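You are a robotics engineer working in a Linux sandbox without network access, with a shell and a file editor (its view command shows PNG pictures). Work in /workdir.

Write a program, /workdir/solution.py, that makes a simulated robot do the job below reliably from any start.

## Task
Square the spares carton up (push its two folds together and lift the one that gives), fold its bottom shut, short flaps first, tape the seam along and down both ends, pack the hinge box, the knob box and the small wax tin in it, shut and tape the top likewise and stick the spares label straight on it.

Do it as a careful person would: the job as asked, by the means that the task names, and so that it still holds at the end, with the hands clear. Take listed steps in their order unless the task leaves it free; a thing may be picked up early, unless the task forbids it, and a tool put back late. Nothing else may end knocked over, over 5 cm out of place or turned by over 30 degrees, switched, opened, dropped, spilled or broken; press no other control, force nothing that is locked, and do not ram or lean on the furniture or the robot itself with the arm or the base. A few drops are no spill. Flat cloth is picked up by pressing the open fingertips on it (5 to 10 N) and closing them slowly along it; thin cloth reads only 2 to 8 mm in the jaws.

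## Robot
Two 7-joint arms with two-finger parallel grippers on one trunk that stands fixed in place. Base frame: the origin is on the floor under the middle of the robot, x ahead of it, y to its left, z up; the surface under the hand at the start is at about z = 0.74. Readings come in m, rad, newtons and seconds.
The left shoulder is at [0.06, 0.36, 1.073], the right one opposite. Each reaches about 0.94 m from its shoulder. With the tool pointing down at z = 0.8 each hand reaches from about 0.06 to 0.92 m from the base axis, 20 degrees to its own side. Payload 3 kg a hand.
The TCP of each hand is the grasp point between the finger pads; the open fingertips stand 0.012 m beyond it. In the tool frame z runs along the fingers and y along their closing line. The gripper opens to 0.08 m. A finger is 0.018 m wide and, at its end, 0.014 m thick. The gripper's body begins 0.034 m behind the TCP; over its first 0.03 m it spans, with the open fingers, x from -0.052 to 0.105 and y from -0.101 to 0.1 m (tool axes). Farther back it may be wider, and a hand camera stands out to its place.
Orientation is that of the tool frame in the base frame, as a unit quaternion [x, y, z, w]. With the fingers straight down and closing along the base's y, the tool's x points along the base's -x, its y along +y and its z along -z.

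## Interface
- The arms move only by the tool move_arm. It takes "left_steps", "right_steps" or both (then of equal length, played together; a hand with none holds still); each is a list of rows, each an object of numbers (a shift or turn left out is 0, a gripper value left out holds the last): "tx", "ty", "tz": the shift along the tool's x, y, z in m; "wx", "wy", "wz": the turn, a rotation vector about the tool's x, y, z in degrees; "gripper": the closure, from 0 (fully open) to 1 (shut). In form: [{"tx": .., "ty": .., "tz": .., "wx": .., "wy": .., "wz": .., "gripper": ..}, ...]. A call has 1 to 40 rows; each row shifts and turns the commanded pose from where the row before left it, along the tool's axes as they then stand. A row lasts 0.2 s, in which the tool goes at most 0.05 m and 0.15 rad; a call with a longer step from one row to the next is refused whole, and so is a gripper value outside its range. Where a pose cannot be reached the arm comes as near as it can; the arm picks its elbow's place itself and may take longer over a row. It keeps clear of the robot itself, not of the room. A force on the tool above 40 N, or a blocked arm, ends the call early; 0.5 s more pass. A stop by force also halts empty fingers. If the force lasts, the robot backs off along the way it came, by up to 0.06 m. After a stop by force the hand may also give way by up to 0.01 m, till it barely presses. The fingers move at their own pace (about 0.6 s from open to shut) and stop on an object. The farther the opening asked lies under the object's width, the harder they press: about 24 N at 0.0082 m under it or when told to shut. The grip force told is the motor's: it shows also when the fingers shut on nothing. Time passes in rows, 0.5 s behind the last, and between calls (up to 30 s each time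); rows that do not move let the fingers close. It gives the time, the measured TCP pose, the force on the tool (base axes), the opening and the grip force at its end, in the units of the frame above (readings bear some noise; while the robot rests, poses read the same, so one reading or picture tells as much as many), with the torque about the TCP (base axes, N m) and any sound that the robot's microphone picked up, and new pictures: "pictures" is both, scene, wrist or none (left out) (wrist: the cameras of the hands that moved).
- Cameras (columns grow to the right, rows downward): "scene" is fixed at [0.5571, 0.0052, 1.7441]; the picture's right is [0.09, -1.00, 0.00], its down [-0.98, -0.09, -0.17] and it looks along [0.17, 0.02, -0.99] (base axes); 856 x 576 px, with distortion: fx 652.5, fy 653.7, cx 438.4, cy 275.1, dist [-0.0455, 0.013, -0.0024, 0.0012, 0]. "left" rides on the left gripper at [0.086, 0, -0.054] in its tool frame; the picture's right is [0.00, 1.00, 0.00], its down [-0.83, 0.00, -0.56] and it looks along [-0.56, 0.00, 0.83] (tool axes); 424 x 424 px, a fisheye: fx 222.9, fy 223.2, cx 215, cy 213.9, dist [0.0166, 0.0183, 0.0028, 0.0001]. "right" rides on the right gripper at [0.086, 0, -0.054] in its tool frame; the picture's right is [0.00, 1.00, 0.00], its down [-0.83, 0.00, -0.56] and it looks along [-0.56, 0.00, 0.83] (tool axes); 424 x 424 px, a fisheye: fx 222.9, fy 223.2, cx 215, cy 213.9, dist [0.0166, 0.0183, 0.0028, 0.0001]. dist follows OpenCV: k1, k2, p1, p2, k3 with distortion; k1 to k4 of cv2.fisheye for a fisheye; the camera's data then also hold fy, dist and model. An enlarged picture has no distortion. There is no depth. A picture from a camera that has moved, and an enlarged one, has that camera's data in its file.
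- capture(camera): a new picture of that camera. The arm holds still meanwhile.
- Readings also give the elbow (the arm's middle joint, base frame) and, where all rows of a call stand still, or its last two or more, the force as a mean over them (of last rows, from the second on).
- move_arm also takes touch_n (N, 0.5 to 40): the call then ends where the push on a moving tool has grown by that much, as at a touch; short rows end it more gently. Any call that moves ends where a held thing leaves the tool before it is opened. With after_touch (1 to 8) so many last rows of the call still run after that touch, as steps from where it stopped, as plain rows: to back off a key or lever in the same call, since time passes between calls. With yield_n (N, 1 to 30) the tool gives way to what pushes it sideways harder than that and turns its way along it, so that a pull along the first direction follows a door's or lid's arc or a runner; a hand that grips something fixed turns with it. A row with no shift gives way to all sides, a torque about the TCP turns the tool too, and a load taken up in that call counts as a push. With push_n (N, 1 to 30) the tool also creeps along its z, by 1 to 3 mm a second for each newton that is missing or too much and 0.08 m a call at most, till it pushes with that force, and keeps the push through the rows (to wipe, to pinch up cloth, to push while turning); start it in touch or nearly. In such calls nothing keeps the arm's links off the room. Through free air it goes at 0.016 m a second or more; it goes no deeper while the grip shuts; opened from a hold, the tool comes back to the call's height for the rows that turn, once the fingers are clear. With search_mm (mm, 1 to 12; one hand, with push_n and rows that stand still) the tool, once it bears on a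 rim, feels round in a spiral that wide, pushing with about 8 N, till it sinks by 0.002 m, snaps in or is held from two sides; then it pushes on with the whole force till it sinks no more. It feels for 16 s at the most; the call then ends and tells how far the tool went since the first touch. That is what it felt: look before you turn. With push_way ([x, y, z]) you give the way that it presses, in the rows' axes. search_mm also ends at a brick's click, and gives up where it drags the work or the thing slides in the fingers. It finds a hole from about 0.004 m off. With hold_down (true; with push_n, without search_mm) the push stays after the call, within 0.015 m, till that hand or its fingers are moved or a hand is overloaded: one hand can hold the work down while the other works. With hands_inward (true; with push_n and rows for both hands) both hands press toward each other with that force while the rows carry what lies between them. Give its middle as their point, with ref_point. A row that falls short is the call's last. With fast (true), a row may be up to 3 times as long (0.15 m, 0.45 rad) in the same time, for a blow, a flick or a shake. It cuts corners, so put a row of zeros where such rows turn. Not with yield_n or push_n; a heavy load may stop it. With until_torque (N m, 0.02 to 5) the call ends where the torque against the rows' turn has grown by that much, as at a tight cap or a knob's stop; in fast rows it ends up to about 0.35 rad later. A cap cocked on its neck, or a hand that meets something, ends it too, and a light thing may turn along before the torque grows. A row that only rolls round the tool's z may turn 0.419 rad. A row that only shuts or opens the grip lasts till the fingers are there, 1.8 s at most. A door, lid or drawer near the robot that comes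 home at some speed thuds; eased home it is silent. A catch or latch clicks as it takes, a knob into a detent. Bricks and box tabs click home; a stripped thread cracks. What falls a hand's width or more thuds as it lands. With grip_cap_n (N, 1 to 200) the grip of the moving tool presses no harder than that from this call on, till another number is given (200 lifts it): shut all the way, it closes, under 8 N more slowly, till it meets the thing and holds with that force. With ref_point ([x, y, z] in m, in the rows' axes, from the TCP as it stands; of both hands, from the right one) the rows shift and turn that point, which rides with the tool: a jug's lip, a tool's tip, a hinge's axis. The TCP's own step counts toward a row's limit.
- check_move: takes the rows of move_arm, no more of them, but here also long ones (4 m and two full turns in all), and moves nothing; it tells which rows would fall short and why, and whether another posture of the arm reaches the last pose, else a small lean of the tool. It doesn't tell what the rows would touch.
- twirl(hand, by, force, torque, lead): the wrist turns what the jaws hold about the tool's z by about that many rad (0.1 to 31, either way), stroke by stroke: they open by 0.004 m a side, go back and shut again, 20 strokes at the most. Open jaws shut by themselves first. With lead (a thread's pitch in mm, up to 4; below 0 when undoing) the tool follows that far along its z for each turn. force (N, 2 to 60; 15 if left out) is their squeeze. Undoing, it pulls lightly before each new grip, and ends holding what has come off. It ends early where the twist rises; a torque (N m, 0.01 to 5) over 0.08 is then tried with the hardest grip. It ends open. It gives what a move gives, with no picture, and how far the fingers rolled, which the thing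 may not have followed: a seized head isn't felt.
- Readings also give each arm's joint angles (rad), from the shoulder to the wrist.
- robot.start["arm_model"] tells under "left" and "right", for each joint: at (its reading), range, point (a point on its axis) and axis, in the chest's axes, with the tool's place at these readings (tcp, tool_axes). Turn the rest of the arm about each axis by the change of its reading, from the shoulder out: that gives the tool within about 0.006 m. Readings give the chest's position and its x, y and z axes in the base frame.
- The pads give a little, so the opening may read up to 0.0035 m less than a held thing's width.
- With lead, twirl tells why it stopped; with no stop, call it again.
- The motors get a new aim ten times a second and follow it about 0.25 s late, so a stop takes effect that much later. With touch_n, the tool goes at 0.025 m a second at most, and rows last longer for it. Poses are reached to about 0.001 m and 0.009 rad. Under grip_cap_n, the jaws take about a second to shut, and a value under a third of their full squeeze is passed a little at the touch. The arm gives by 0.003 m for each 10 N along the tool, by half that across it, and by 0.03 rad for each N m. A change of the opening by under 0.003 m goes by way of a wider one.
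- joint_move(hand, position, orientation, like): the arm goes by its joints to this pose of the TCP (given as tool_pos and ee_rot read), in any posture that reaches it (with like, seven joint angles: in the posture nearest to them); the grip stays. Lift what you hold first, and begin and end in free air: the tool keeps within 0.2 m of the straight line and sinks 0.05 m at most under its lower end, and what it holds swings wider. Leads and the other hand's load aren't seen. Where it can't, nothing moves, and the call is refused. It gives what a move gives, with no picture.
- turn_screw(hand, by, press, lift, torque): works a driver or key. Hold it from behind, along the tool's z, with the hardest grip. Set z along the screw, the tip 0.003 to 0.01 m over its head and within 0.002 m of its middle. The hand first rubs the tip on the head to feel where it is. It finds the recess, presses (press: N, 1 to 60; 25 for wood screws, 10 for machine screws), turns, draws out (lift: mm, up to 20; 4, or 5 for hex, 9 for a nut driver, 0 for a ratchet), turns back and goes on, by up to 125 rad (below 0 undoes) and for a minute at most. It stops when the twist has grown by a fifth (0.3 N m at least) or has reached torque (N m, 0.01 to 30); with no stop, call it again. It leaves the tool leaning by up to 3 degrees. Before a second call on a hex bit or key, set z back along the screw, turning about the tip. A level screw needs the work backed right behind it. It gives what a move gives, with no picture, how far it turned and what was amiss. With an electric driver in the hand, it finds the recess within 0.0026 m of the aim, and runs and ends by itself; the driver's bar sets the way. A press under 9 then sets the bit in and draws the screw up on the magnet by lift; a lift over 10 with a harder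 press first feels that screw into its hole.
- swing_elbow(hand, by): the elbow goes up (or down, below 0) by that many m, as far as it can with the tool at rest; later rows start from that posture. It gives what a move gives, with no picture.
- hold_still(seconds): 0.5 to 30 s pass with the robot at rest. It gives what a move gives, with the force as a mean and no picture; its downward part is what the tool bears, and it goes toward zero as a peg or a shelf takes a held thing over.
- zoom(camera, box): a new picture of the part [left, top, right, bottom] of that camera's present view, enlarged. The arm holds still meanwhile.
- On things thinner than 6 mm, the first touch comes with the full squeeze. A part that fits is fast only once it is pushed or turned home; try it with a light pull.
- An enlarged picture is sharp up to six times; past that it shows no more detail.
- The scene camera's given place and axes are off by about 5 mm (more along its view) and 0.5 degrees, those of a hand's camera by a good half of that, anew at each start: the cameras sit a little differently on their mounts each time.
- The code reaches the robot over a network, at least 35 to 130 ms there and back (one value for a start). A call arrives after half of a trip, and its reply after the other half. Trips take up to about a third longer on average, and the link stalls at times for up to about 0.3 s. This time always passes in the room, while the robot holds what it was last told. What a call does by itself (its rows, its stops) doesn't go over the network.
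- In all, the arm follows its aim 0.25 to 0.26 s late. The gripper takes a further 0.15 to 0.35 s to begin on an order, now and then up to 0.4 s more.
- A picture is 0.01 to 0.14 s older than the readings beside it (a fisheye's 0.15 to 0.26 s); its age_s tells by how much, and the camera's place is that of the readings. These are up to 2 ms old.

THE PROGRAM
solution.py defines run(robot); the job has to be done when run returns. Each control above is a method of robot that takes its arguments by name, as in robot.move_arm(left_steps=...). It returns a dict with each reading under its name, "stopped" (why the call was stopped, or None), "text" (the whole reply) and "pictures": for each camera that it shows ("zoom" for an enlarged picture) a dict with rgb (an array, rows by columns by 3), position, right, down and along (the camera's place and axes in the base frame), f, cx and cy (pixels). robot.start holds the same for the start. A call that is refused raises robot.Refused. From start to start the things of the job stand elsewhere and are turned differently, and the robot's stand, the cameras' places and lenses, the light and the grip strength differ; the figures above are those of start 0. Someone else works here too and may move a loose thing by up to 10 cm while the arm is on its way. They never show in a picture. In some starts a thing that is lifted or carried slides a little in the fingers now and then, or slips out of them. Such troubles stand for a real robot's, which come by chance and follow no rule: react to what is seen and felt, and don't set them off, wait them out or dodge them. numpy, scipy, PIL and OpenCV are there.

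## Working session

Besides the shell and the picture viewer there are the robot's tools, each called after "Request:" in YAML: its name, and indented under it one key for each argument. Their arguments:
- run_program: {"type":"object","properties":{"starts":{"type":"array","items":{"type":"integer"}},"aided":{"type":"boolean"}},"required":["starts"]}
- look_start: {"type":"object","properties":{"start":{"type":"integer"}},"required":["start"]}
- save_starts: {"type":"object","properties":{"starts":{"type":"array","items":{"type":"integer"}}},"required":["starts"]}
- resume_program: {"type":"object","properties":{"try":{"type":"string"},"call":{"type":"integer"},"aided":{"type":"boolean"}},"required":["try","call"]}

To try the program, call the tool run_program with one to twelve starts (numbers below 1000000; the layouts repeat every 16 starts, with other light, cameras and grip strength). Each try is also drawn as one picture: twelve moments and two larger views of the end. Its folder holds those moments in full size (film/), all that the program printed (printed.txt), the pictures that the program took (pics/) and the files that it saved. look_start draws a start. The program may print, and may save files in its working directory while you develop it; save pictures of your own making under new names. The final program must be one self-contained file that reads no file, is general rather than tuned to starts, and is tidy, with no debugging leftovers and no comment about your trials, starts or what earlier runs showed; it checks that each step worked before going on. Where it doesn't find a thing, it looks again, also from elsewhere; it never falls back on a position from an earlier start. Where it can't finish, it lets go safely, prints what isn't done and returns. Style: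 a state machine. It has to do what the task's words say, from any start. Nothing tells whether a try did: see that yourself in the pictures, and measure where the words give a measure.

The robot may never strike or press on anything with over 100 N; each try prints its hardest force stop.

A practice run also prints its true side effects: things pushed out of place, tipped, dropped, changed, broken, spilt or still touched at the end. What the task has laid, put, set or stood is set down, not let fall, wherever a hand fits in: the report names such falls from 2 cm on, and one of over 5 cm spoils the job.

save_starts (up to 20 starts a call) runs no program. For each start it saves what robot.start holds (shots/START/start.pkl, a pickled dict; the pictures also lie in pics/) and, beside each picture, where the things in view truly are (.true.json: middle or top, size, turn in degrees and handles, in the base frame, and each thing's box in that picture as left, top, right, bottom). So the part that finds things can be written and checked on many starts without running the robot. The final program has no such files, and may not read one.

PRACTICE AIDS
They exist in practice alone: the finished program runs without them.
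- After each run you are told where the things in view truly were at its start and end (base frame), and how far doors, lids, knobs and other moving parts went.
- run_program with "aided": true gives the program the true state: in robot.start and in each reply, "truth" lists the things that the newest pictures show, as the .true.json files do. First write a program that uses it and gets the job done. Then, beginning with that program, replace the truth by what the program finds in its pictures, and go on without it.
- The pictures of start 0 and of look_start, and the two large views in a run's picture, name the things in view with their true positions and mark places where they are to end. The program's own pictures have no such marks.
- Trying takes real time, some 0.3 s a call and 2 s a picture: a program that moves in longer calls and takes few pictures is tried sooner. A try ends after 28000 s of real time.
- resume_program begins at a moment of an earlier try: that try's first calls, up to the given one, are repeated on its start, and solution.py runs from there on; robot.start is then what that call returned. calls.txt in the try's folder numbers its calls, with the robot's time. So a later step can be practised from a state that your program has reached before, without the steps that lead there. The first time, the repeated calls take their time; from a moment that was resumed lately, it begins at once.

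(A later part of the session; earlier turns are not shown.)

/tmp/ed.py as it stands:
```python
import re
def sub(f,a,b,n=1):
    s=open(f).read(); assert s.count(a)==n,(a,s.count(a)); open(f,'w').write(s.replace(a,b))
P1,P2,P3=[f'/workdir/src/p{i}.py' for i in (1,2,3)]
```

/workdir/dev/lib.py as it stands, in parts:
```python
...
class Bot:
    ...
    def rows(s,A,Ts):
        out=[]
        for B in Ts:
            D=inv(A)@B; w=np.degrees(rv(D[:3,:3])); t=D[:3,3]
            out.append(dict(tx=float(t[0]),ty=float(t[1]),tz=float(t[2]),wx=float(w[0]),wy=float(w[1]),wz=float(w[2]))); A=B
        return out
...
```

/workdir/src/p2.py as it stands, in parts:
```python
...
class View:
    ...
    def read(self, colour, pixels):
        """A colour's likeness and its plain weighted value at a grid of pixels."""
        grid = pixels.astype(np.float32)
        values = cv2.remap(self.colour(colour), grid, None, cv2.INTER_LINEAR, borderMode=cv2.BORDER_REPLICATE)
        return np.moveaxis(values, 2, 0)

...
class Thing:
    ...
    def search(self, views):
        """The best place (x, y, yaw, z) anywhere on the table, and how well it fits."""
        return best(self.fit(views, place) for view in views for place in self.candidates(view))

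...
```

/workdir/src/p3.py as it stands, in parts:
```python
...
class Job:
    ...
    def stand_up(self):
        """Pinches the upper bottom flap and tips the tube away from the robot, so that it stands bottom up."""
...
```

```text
truly, at the end (base frame, m): spares carton middle [0.645, -0.131, 0.792], turned -180.0 degrees; spares label middle [0.635, -0.091, 0.845], turned -90.0 degrees; red tape gun middle [0.665, -0.535, 0.769], turned 66.0 degrees; spares carton back top flap middle [0.64, -0.008, 0.843], turned to 90.0 degrees (shut 90.0, open 0.0); spares carton front top flap middle [0.645, -0.09, 0.843], turned to 90.2 degrees (shut 90.0, open 0.0); spares carton back wall middle [0.64, 0.033, 0.792], turned to 92.0 degrees (shut 90.0, open 0.0); spares carton right top flap middle [0.571, -0.048, 0.839], turned to 89.9 degrees (shut 90.0, open 0.0)
truly, parts that move: spares carton back bottom flap turns from 90 (shut) to 0 (open) degrees: 0 at the start, -63.2 to 90.3 on the way, 90 at the end; spares carton right bottom flap turns from 90 (shut) to 0 (open) degrees: -0 at the start, -0 to 124.9 on the way, 89.7 at the end; spares carton front bottom flap turns from 90 (shut) to 0 (open) degrees: 0 at the start, -8.9 to 90.3 on the way, 90 at the end; spares carton left wall turns from 90 (shut) to 0 (open) degrees: 2 at the start, 2 to 135 on the way, 88 at the end; spares carton left bottom flap turns from 90 (shut) to 0 (open) degrees: 0 at the start, 0 to 125.8 on the way, 89.7 at the end; spares carton left top flap turns from 90 (shut) to 0 (open) degrees: 0 at the start, -1.4 to 125.6 on the way, 89.9 at the end; spares carton back wall turns from 90 (shut) to 0 (open) degrees: 178 at the start, 45 to 178 on the way, 92 at the end; spares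 carton right wall turns from 90 (shut) to 0 (open) degrees: 2 at the start, 2 to 135 on the way, 88 at the end
The carton is packed, shut and labelled.

start 306: the program ran to its end; ended at 880 s after 362 calls; force stops 0; side effects: none; picture: runs/059_start306/film.png
truly, at the start (base frame, m): spares carton middle [0.637, 0.246, 0.742], turned -79.0 degrees; hinge box middle [0.819, 0.532, 0.755], turned 165.0 degrees; spares carton inside top [0.593, 0.238, 0.823], turned -79.0 degrees; knob box middle [0.64, 0.465, 0.758], turned 95.0 degrees; small wax tin middle [0.909, 0.137, 0.757], turned 179.0 degrees; spares label middle [0.787, -0.238, 0.815], turned -95.0 degrees; spares carton left bottom flap middle [0.545, 0.26, 0.748], turned to 0.0 degrees (shut 90.0, open 0.0); spares carton left wall middle [0.631, 0.276, 0.748], turned to 2.0 degrees (shut 90.0, open 0.0); spares carton front bottom flap middle [0.547, 0.229, 0.742], turned to 0.0 degrees (shut 90.0, open 0.0); spares carton back bottom flap middle [0.576, 0.072, 0.751], turned to 0.0 degrees (shut 90.0, open 0.0); spares carton right bottom flap middle [0.586, 0.043, 0.745], turned to -0.0 degrees (shut 90.0, open 0.0); spares carton left top flap middle [0.717, 0.292, 0.748], turned to 0.0 degrees (shut 90.0, open 0.0); spares carton front top flap middle [0.726, 0.263, 0.742], turned to 0.0 degrees (shut 90.0, open 0.0); spares carton back wall middle [0.666, 0.089, 0.751], turned to 178.0 degrees (shut 90.0, open 0.0); spares carton right wall middle [0.672, 0.059, 0.745], turned to 2.0 degrees (shut 90.0, open 0.0)
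truly, at the end (base frame, m): spares carton middle [0.641, -0.023, 0.792], turned -180.0 degrees; spares label middle [0.642, 0.019, 0.845], turned -89.0 degrees; red tape gun middle [0.647, -0.314, 0.769], turned 97.0 degrees; spares carton front top flap middle [0.641, 0.018, 0.843], turned to 90.2 degrees (shut 90.0, open 0.0); spares carton right top flap middle [0.566, 0.06, 0.839], turned to 89.9 degrees (shut 90.0, open 0.0); spares carton left top flap middle [0.708, 0.058, 0.839], turned to 89.9 degrees (shut 90.0, open 0.0); spares carton right wall middle [0.525, 0.058, 0.792], turned to 87.6 degrees (shut 90.0, open 0.0); spares carton back top flap middle [0.633, 0.1, 0.843], turned to 90.1 degrees (shut 90.0, open 0.0); label feeder middle [0.812, -0.24, 0.777], turned -95.0 degrees; spares carton back wall middle [0.633, 0.141, 0.792], turned to 92.4 degrees (shut 90.0, open 0.0)
truly, parts that move: spares carton left bottom flap turns from 90 (shut) to 0 (open) degrees: 0 at the start, 0 to 125.8 on the way, 89.7 at the end; spares carton left wall turns from 90 (shut) to 0 (open) degrees: 2 at the start, 2 to 135 on the way, 87.6 at the end; spares carton front bottom flap turns from 90 (shut) to 0 (open) degrees: 0 at the start, -1.5 to 90.3 on the way, 90 at the end; spares carton back bottom flap turns from 90 (shut) to 0 (open) degrees: 0 at the start, -30.6 to 90.3 on the way, 90 at the end; spares carton right bottom flap turns from 90 (shut) to 0 (open) degrees: -0 at the start, -0 to 125.8 on the way, 89.7 at the end; spares carton left top flap turns from 90 (shut) to 0 (open) degrees: 0 at the start, -1.4 to 123.3 on the way, 89.9 at the end; spares carton front top flap turns from 90 (shut) to 0 (open) degrees: 0 at the start, -8.3 to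 90.3 on the way, 90.2 at the end; spares carton back wall turns from 90 (shut) to 0 (open) degrees: 178 at the start, 45 to 178 on the way, 92.4 at the end
pack: the fingers missed the hinge box
The carton is packed, shut and labelled.

start 307: the program ran to its end; ended at 803 s after 331 calls; force stops 0; side effects: none; picture: runs/059_start307/film.png
truly, at the start (base frame, m): hinge box middle [0.779, 0.282, 0.755], turned 172.0 degrees; spares carton inside top [0.655, 0.0, 0.823], turned -90.0 degrees; knob box middle [0.597, 0.29, 0.758], turned -70.0 degrees; small wax tin middle [0.757, 0.182, 0.757], turned 26.0 degrees; spares label middle [0.815, -0.4, 0.815], turned -90.0 degrees; spares carton back bottom flap middle [0.609, -0.16, 0.751], turned to 0.0 degrees (shut 90.0, open 0.0); spares carton back wall middle [0.7, -0.16, 0.751], turned to 178.0 degrees (shut 90.0, open 0.0); red tape gun middle [0.635, -0.466, 0.769], turned 82.0 degrees; spares carton back top flap middle [0.791, -0.16, 0.751], turned to 0.0 degrees (shut 90.0, open 0.0); spares carton front bottom flap middle [0.609, 0.0, 0.742], turned to 0.0 degrees (shut 90.0, open 0.0); spares carton left bottom flap middle [0.613, 0.03, 0.748], turned to 0.0 degrees (shut 90.0, open 0.0); label feeder middle [0.841, -0.4, 0.777], turned -90.0 degrees; spares carton left wall middle [0.7, 0.03, 0.748], turned to 2.0 degrees (shut 90.0, open 0.0); spares carton front top flap middle [0.791, 0.0, 0.742], turned to 0.0 degrees (shut 90.0, open 0.0); spares carton left top flap middle [0.787, 0.03, 0.748], turned to 0.0 degrees (shut 90.0, open 0.0)
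truly, at the end (base frame, m): spares carton middle [0.643, -0.13, 0.792], turned -180.0 degrees; spares label middle [0.646, -0.09, 0.845], turned -89.0 degrees; red tape gun middle [0.632, -0.464, 0.769], turned 84.0 degrees; spares carton back top flap middle [0.637, -0.007, 0.843], turned to 90.0 degrees (shut 90.0, open 0.0); spares carton front top flap middle [0.643, -0.09, 0.843], turned to 90.2 degrees (shut 90.0, open 0.0); spares carton back wall middle [0.637, 0.033, 0.792], turned to 92.0 degrees (shut 90.0, open 0.0); spares carton right top flap middle [0.569, -0.048, 0.839], turned to 89.9 degrees (shut 90.0, open 0.0); label feeder middle [0.841, -0.4, 0.777], turned -90.0 degrees; spares carton left top flap middle [0.711, -0.049, 0.839], turned to 89.9 degrees (shut 90.0, open 0.0); spares carton right wall middle [0.528, -0.049, 0.792], turned to 88.0 degrees (shut 90.0, open 0.0)
truly, parts that move: spares carton back bottom flap turns from 90 (shut) to 0 (open) degrees: 0 at the start, -62.3 to 90.3 on the way, 90 at the end; spares carton back wall turns from 90 (shut) to 0 (open) degrees: 178 at the start, 45 to 178 on the way, 92 at the end; spares carton back top flap turns from 90 (shut) to 0 (open) degrees: 0 at the start, -62.6 to 90.3 on the way, 90 at the end; spares carton front bottom flap turns from 90 (shut) to 0 (open) degrees: 0 at the start, -9.9 to 90.3 on the way, 90 at the end; spares carton left bottom flap turns from 90 (shut) to 0 (open) degrees: 0 at the start, 0 to 128.7 on the way, 89.7 at the end; spares carton left wall turns from 90 (shut) to 0 (open) degrees: 2 at the start, 2 to 135 on the way, 88 at the end; spares carton front top flap turns from 90 (shut) to 0 (open) degrees: 0 at the start, -9 to 90.3 on the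 way, 90.2 at the end; spares carton left top flap turns from 90 (shut) to 0 (open) degrees: 0 at the start, -1.3 to 126 on the way, 89.9 at the end
The carton is packed, shut and labelled.

start 308: the program ran to its end; ended at 891 s after 367 calls; force stops 0; side effects: none; picture: runs/059_start308/film.png
truly, at the start (base frame, m): hinge box middle [0.773, 0.31, 0.755], turned 36.0 degrees; spares carton inside top [0.681, 0.123, 0.823], turned -102.0 degrees; knob box middle [0.664, 0.305, 0.758], turned 88.0 degrees; small wax tin middle [0.919, 0.23, 0.757], turned 129.0 degrees; spares label middle [0.844, -0.282, 0.815], turned -99.0 degrees; spares carton back wall middle [0.691, -0.043, 0.751], turned to 178.0 degrees (shut 90.0, open 0.0); spares carton right wall middle [0.685, -0.073, 0.745], turned to 2.0 degrees (shut 90.0, open 0.0); spares carton right bottom flap middle [0.6, -0.054, 0.745], turned to -0.0 degrees (shut 90.0, open 0.0); spares carton back bottom flap middle [0.602, -0.024, 0.751], turned to 0.0 degrees (shut 90.0, open 0.0); spares carton right top flap middle [0.77, -0.091, 0.745], turned to -0.0 degrees (shut 90.0, open 0.0); spares carton back top flap middle [0.781, -0.062, 0.751], turned to 0.0 degrees (shut 90.0, open 0.0); red tape gun middle [0.696, -0.385, 0.769], turned 80.0 degrees; spares carton front bottom flap middle [0.636, 0.133, 0.742], turned to 0.0 degrees (shut 90.0, open 0.0); label feeder middle [0.87, -0.286, 0.777], turned -99.0 degrees; spares carton left wall middle [0.731, 0.143, 0.748], turned to 2.0 degrees (shut 90.0, open 0.0); spares carton front top flap middle [0.814, 0.094, 0.742], turned to 0.0 degrees (shut 90.0, open 0.0)
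truly, at the end (base frame, m): spares carton middle [0.644, -0.078, 0.792], turned 179.0 degrees; spares label middle [0.644, -0.036, 0.845], turned -90.0 degrees; red tape gun middle [0.695, -0.385, 0.769], turned 82.0 degrees; spares carton front top flap middle [0.645, -0.037, 0.843], turned to 90.2 degrees (shut 90.0, open 0.0); spares carton right top flap middle [0.571, 0.006, 0.839], turned to 89.9 degrees (shut 90.0, open 0.0); spares carton back top flap middle [0.639, 0.045, 0.843], turned to 90.1 degrees (shut 90.0, open 0.0); spares carton back wall middle [0.639, 0.086, 0.792], turned to 92.4 degrees (shut 90.0, open 0.0); spares carton right wall middle [0.53, 0.005, 0.792], turned to 87.6 degrees (shut 90.0, open 0.0)
truly, parts that move: spares carton back wall turns from 90 (shut) to 0 (open) degrees: 178 at the start, 45 to 178 on the way, 92.4 at the end; spares carton right wall turns from 90 (shut) to 0 (open) degrees: 2 at the start, 2 to 135 on the way, 87.6 at the end; spares carton right bottom flap turns from 90 (shut) to 0 (open) degrees: -0 at the start, -0 to 124 on the way, 89.7 at the end; spares carton back bottom flap turns from 90 (shut) to 0 (open) degrees: 0 at the start, -64 to 90.3 on the way, 90 at the end; spares carton right top flap turns from 90 (shut) to 0 (open) degrees: -0 at the start, -0.3 to 126.7 on the way, 89.9 at the end; spares carton back top flap turns from 90 (shut) to 0 (open) degrees: 0 at the start, -60.5 to 90.3 on the way, 90.1 at the end; spares carton front bottom flap turns from 90 (shut) to 0 (open) degrees: 0 at the start, -8.8 to 90.3 on the way, 90 at the end; spares carton left wall turns from 90 (shut) to 0 (open) degrees: 2 at the start, 2 to 135 on the way, 87.6 at the end
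The carton is packed, shut and labelled.

start 309: the program ran to its end; ended at 1089 s after 444 calls; force stops 0; side effects: none; picture: runs/059_start309/film.png
truly, at the start (base frame, m): hinge box middle [0.897, 0.145, 0.755], turned -113.0 degrees; spares carton inside top [0.647, 0.089, 0.823], turned -83.0 degrees; knob box middle [0.699, 0.306, 0.758], turned 179.0 degrees; small wax tin middle [0.914, 0.37, 0.757], turned 154.0 degrees; spares label middle [0.84, -0.263, 0.815], turned -113.0 degrees; spares carton back bottom flap middle [0.62, -0.076, 0.751], turned to 0.0 degrees (shut 90.0, open 0.0); spares carton back wall middle [0.711, -0.064, 0.751], turned to 178.0 degrees (shut 90.0, open 0.0); red tape gun middle [0.65, -0.374, 0.769], turned 78.0 degrees; spares carton left bottom flap middle [0.601, 0.113, 0.748], turned to 0.0 degrees (shut 90.0, open 0.0); spares carton front bottom flap middle [0.6, 0.083, 0.742], turned to 0.0 degrees (shut 90.0, open 0.0); spares carton back top flap middle [0.802, -0.053, 0.751], turned to 0.0 degrees (shut 90.0, open 0.0); spares carton left wall middle [0.687, 0.124, 0.748], turned to 2.0 degrees (shut 90.0, open 0.0); label feeder middle [0.864, -0.273, 0.777], turned -113.0 degrees; spares carton left top flap middle [0.774, 0.135, 0.748], turned to 0.0 degrees (shut 90.0, open 0.0)
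truly, at the end (base frame, m): spares carton middle [0.643, -0.082, 0.792], turned 180.0 degrees; spares label middle [0.642, -0.041, 0.845], turned -90.0 degrees; red tape gun middle [0.645, -0.371, 0.769], turned 81.0 degrees; spares carton front top flap middle [0.644, -0.041, 0.843], turned to 90.2 degrees (shut 90.0, open 0.0); spares carton right top flap middle [0.569, 0.002, 0.839], turned to 89.9 degrees (shut 90.0, open 0.0); spares carton left top flap middle [0.712, -0.002, 0.839], turned to 89.9 degrees (shut 90.0, open 0.0); spares carton right wall middle [0.529, 0.0, 0.792], turned to 87.6 degrees (shut 90.0, open 0.0); spares carton back top flap middle [0.638, 0.041, 0.843], turned to 90.0 degrees (shut 90.0, open 0.0); spares carton back wall middle [0.638, 0.081, 0.792], turned to 92.4 degrees (shut 90.0, open 0.0)
truly, parts that move: spares carton back bottom flap turns from 90 (shut) to 0 (open) degrees: 0 at the start, -62.8 to 90.3 on the way, 90 at the end; spares carton back wall turns from 90 (shut) to 0 (open) degrees: 178 at the start, 45 to 178 on the way, 92.4 at the end; spares carton left bottom flap turns from 90 (shut) to 0 (open) degrees: 0 at the start, 0 to 125.4 on the way, 89.7 at the end; spares carton front bottom flap turns from 90 (shut) to 0 (open) degrees: 0 at the start, -7.6 to 90.3 on the way, 90 at the end; spares carton back top flap turns from 90 (shut) to 0 (open) degrees: 0 at the start, -62.1 to 90.3 on the way, 90 at the end; spares carton left wall turns from 90 (shut) to 0 (open) degrees: 2 at the start, 2 to 135 on the way, 87.6 at the end; spares carton left top flap turns from 90 (shut) to 0 (open) degrees: 0 at the start, -1.4 to 127.8 on the way, 89.9 at the end; spares carton front top flap turns from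 90 (shut) to 0 (open) degrees: 0 at the start, -8.9 to 90.3 on the way, 90.2 at the end
clear_space: the hinge box will not slide
clear_space: the hinge box will not slide
fetch_gun: the arm stopped in row 7 (right hand): the held thing left the tool; the commanded pose is now the measured one
The carton is packed, shut and labelled.

start 310: the program ran to its end; ended at 944 s after 366 calls; force stops 0; side effects: none; picture: runs/059_start310/film.png
truly, at the start (base frame, m): spares carton middle [0.724, 0.052, 0.742], turned -103.0 degrees; hinge box middle [0.748, 0.357, 0.755], turned 94.0 degrees; spares carton inside top [0.681, 0.062, 0.823], turned -103.0 degrees; knob box middle [0.737, 0.23, 0.758], turned -12.0 degrees; small wax tin middle [0.896, 0.216, 0.757], turned 48.0 degrees; spares label middle [0.913, -0.335, 0.815], turned -75.0 degrees; spares carton back bottom flap middle [0.598, -0.083, 0.751], turned to 0.0 degrees (shut 90.0, open 0.0); spares carton back wall middle [0.687, -0.104, 0.751], turned to 178.0 degrees (shut 90.0, open 0.0); spares carton back top flap middle [0.776, -0.125, 0.751], turned to 0.0 degrees (shut 90.0, open 0.0); spares carton left bottom flap middle [0.646, 0.101, 0.748], turned to 0.0 degrees (shut 90.0, open 0.0); spares carton front bottom flap middle [0.636, 0.073, 0.742], turned to 0.0 degrees (shut 90.0, open 0.0); red tape gun middle [0.748, -0.384, 0.769], turned 82.0 degrees; spares carton left wall middle [0.731, 0.081, 0.748], turned to 2.0 degrees (shut 90.0, open 0.0); spares carton front top flap middle [0.813, 0.03, 0.742], turned to 0.0 degrees (shut 90.0, open 0.0); spares carton left top flap middle [0.816, 0.06, 0.748], turned to 0.0 degrees (shut 90.0, open 0.0)
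truly, at the end (base frame, m): spares carton middle [0.646, -0.084, 0.792], turned 180.0 degrees; spares label middle [0.647, -0.042, 0.845], turned -89.0 degrees; spares carton front top flap middle [0.646, -0.043, 0.843], turned to 90.2 degrees (shut 90.0, open 0.0); red tape gun middle [0.747, -0.384, 0.769], turned 84.0 degrees; spares carton right top flap middle [0.572, 0.0, 0.839], turned to 89.9 degrees (shut 90.0, open 0.0); spares carton back top flap middle [0.64, 0.039, 0.843], turned to 90.0 degrees (shut 90.0, open 0.0); spares carton left top flap middle [0.714, -0.004, 0.839], turned to 89.9 degrees (shut 90.0, open 0.0); spares carton right wall middle [0.531, -0.002, 0.792], turned to 87.6 degrees (shut 90.0, open 0.0); spares carton back wall middle [0.64, 0.08, 0.792], turned to 92.4 degrees (shut 90.0, open 0.0)
truly, parts that move: spares carton back bottom flap turns from 90 (shut) to 0 (open) degrees: 0 at the start, -64 to 90.3 on the way, 90 at the end; spares carton back wall turns from 90 (shut) to 0 (open) degrees: 178 at the start, 45 to 178 on the way, 92.4 at the end; spares carton back top flap turns from 90 (shut) to 0 (open) degrees: 0 at the start, -60.4 to 90.3 on the way, 90 at the end; spares carton left bottom flap turns from 90 (shut) to 0 (open) degrees: 0 at the start, 0 to 128.7 on the way, 89.7 at the end; spares carton front bottom flap turns from 90 (shut) to 0 (open) degrees: 0 at the start, -7.4 to 90.3 on the way, 90 at the end; spares carton left wall turns from 90 (shut) to 0 (open) degrees: 2 at the start, 2 to 135 on the way, 87.6 at the end; spares carton front top flap turns from 90 (shut) to 0 (open) degrees: 0 at the start, -10 to 90.3 on the way, 90.2 at the end; spares carton left top flap turns from 90 (shut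) to 0 (open) degrees: 0 at the start, -1.3 to 125.8 on the way, 89.9 at the end
pack: the arm stopped in row 7 (left hand): the held thing left the tool; the commanded pose is now the measured one
The carton is packed, shut and labelled.

start 311: the program ran to its end; ended at 838 s after 343 calls; force stops 0; side effects: none; picture: runs/059_start311/film.png
truly, at the start (base frame, m): spares carton middle [0.674, 0.093, 0.742], turned -84.0 degrees; hinge box middle [0.602, 0.423, 0.755], turned -70.0 degrees; spares carton inside top [0.629, 0.088, 0.823], turned -84.0 degrees; knob box middle [0.7, 0.307, 0.758], turned -149.0 degrees; small wax tin middle [0.777, 0.436, 0.757], turned -105.0 degrees; spares label middle [0.825, -0.278, 0.815], turned -61.0 degrees; spares carton back bottom flap middle [0.601, -0.076, 0.751], turned to 0.0 degrees (shut 90.0, open 0.0); spares carton back wall middle [0.692, -0.066, 0.751], turned to 178.0 degrees (shut 90.0, open 0.0); red tape gun middle [0.612, -0.344, 0.769], turned 82.0 degrees; spares carton front bottom flap middle [0.583, 0.083, 0.742], turned to 0.0 degrees (shut 90.0, open 0.0); spares carton back top flap middle [0.782, -0.056, 0.751], turned to 0.0 degrees (shut 90.0, open 0.0); spares carton left bottom flap middle [0.583, 0.113, 0.748], turned to 0.0 degrees (shut 90.0, open 0.0); spares carton left wall middle [0.67, 0.123, 0.748], turned to 2.0 degrees (shut 90.0, open 0.0); label feeder middle [0.847, -0.265, 0.777], turned -61.0 degrees; spares carton front top flap middle [0.764, 0.103, 0.742], turned to 0.0 degrees (shut 90.0, open 0.0); spares carton left top flap middle [0.757, 0.132, 0.748], turned to 0.0 degrees (shut 90.0, open 0.0)
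truly, at the end (base frame, m): spares carton middle [0.645, -0.057, 0.792], turned -180.0 degrees; spares label middle [0.644, -0.015, 0.845], turned -90.0 degrees; red tape gun middle [0.612, -0.344, 0.769], turned 84.0 degrees; spares carton front top flap middle [0.645, -0.017, 0.843], turned to 90.2 degrees (shut 90.0, open 0.0); spares carton right top flap middle [0.57, 0.026, 0.839], turned to 89.9 degrees (shut 90.0, open 0.0); spares carton left top flap middle [0.713, 0.023, 0.839], turned to 89.9 degrees (shut 90.0, open 0.0); spares carton right wall middle [0.53, 0.024, 0.792], turned to 87.6 degrees (shut 90.0, open 0.0); spares carton back top flap middle [0.638, 0.065, 0.843], turned to 90.0 degrees (shut 90.0, open 0.0); spares carton back wall middle [0.638, 0.106, 0.792], turned to 92.4 degrees (shut 90.0, open 0.0); label feeder middle [0.847, -0.265, 0.777], turned -61.0 degrees
truly, parts that move: spares carton back bottom flap turns from 90 (shut) to 0 (open) degrees: 0 at the start, -62 to 90.3 on the way, 90 at the end; spares carton back wall turns from 90 (shut) to 0 (open) degrees: 178 at the start, 45 to 178 on the way, 92.4 at the end; spares carton front bottom flap turns from 90 (shut) to 0 (open) degrees: 0 at the start, -9 to 90.3 on the way, 90 at the end; spares carton back top flap turns from 90 (shut) to 0 (open) degrees: 0 at the start, -62.2 to 90.3 on the way, 90 at the end; spares carton left bottom flap turns from 90 (shut) to 0 (open) degrees: 0 at the start, 0 to 128.5 on the way, 89.7 at the end; spares carton left wall turns from 90 (shut) to 0 (open) degrees: 2 at the start, 2 to 135 on the way, 87.6 at the end; spares carton front top flap turns from 90 (shut) to 0 (open) degrees: 0 at the start, -10 to 90.3 on the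 way, 90.2 at the end; spares carton left top flap turns from 90 (shut) to 0 (open) degrees: 0 at the start, -1.4 to 127 on the way, 89.9 at the end
clear_space: the arm stopped in row 1 (left hand): the held thing left the tool; the commanded pose is now the measured one
The carton is packed, shut and labelled.
```

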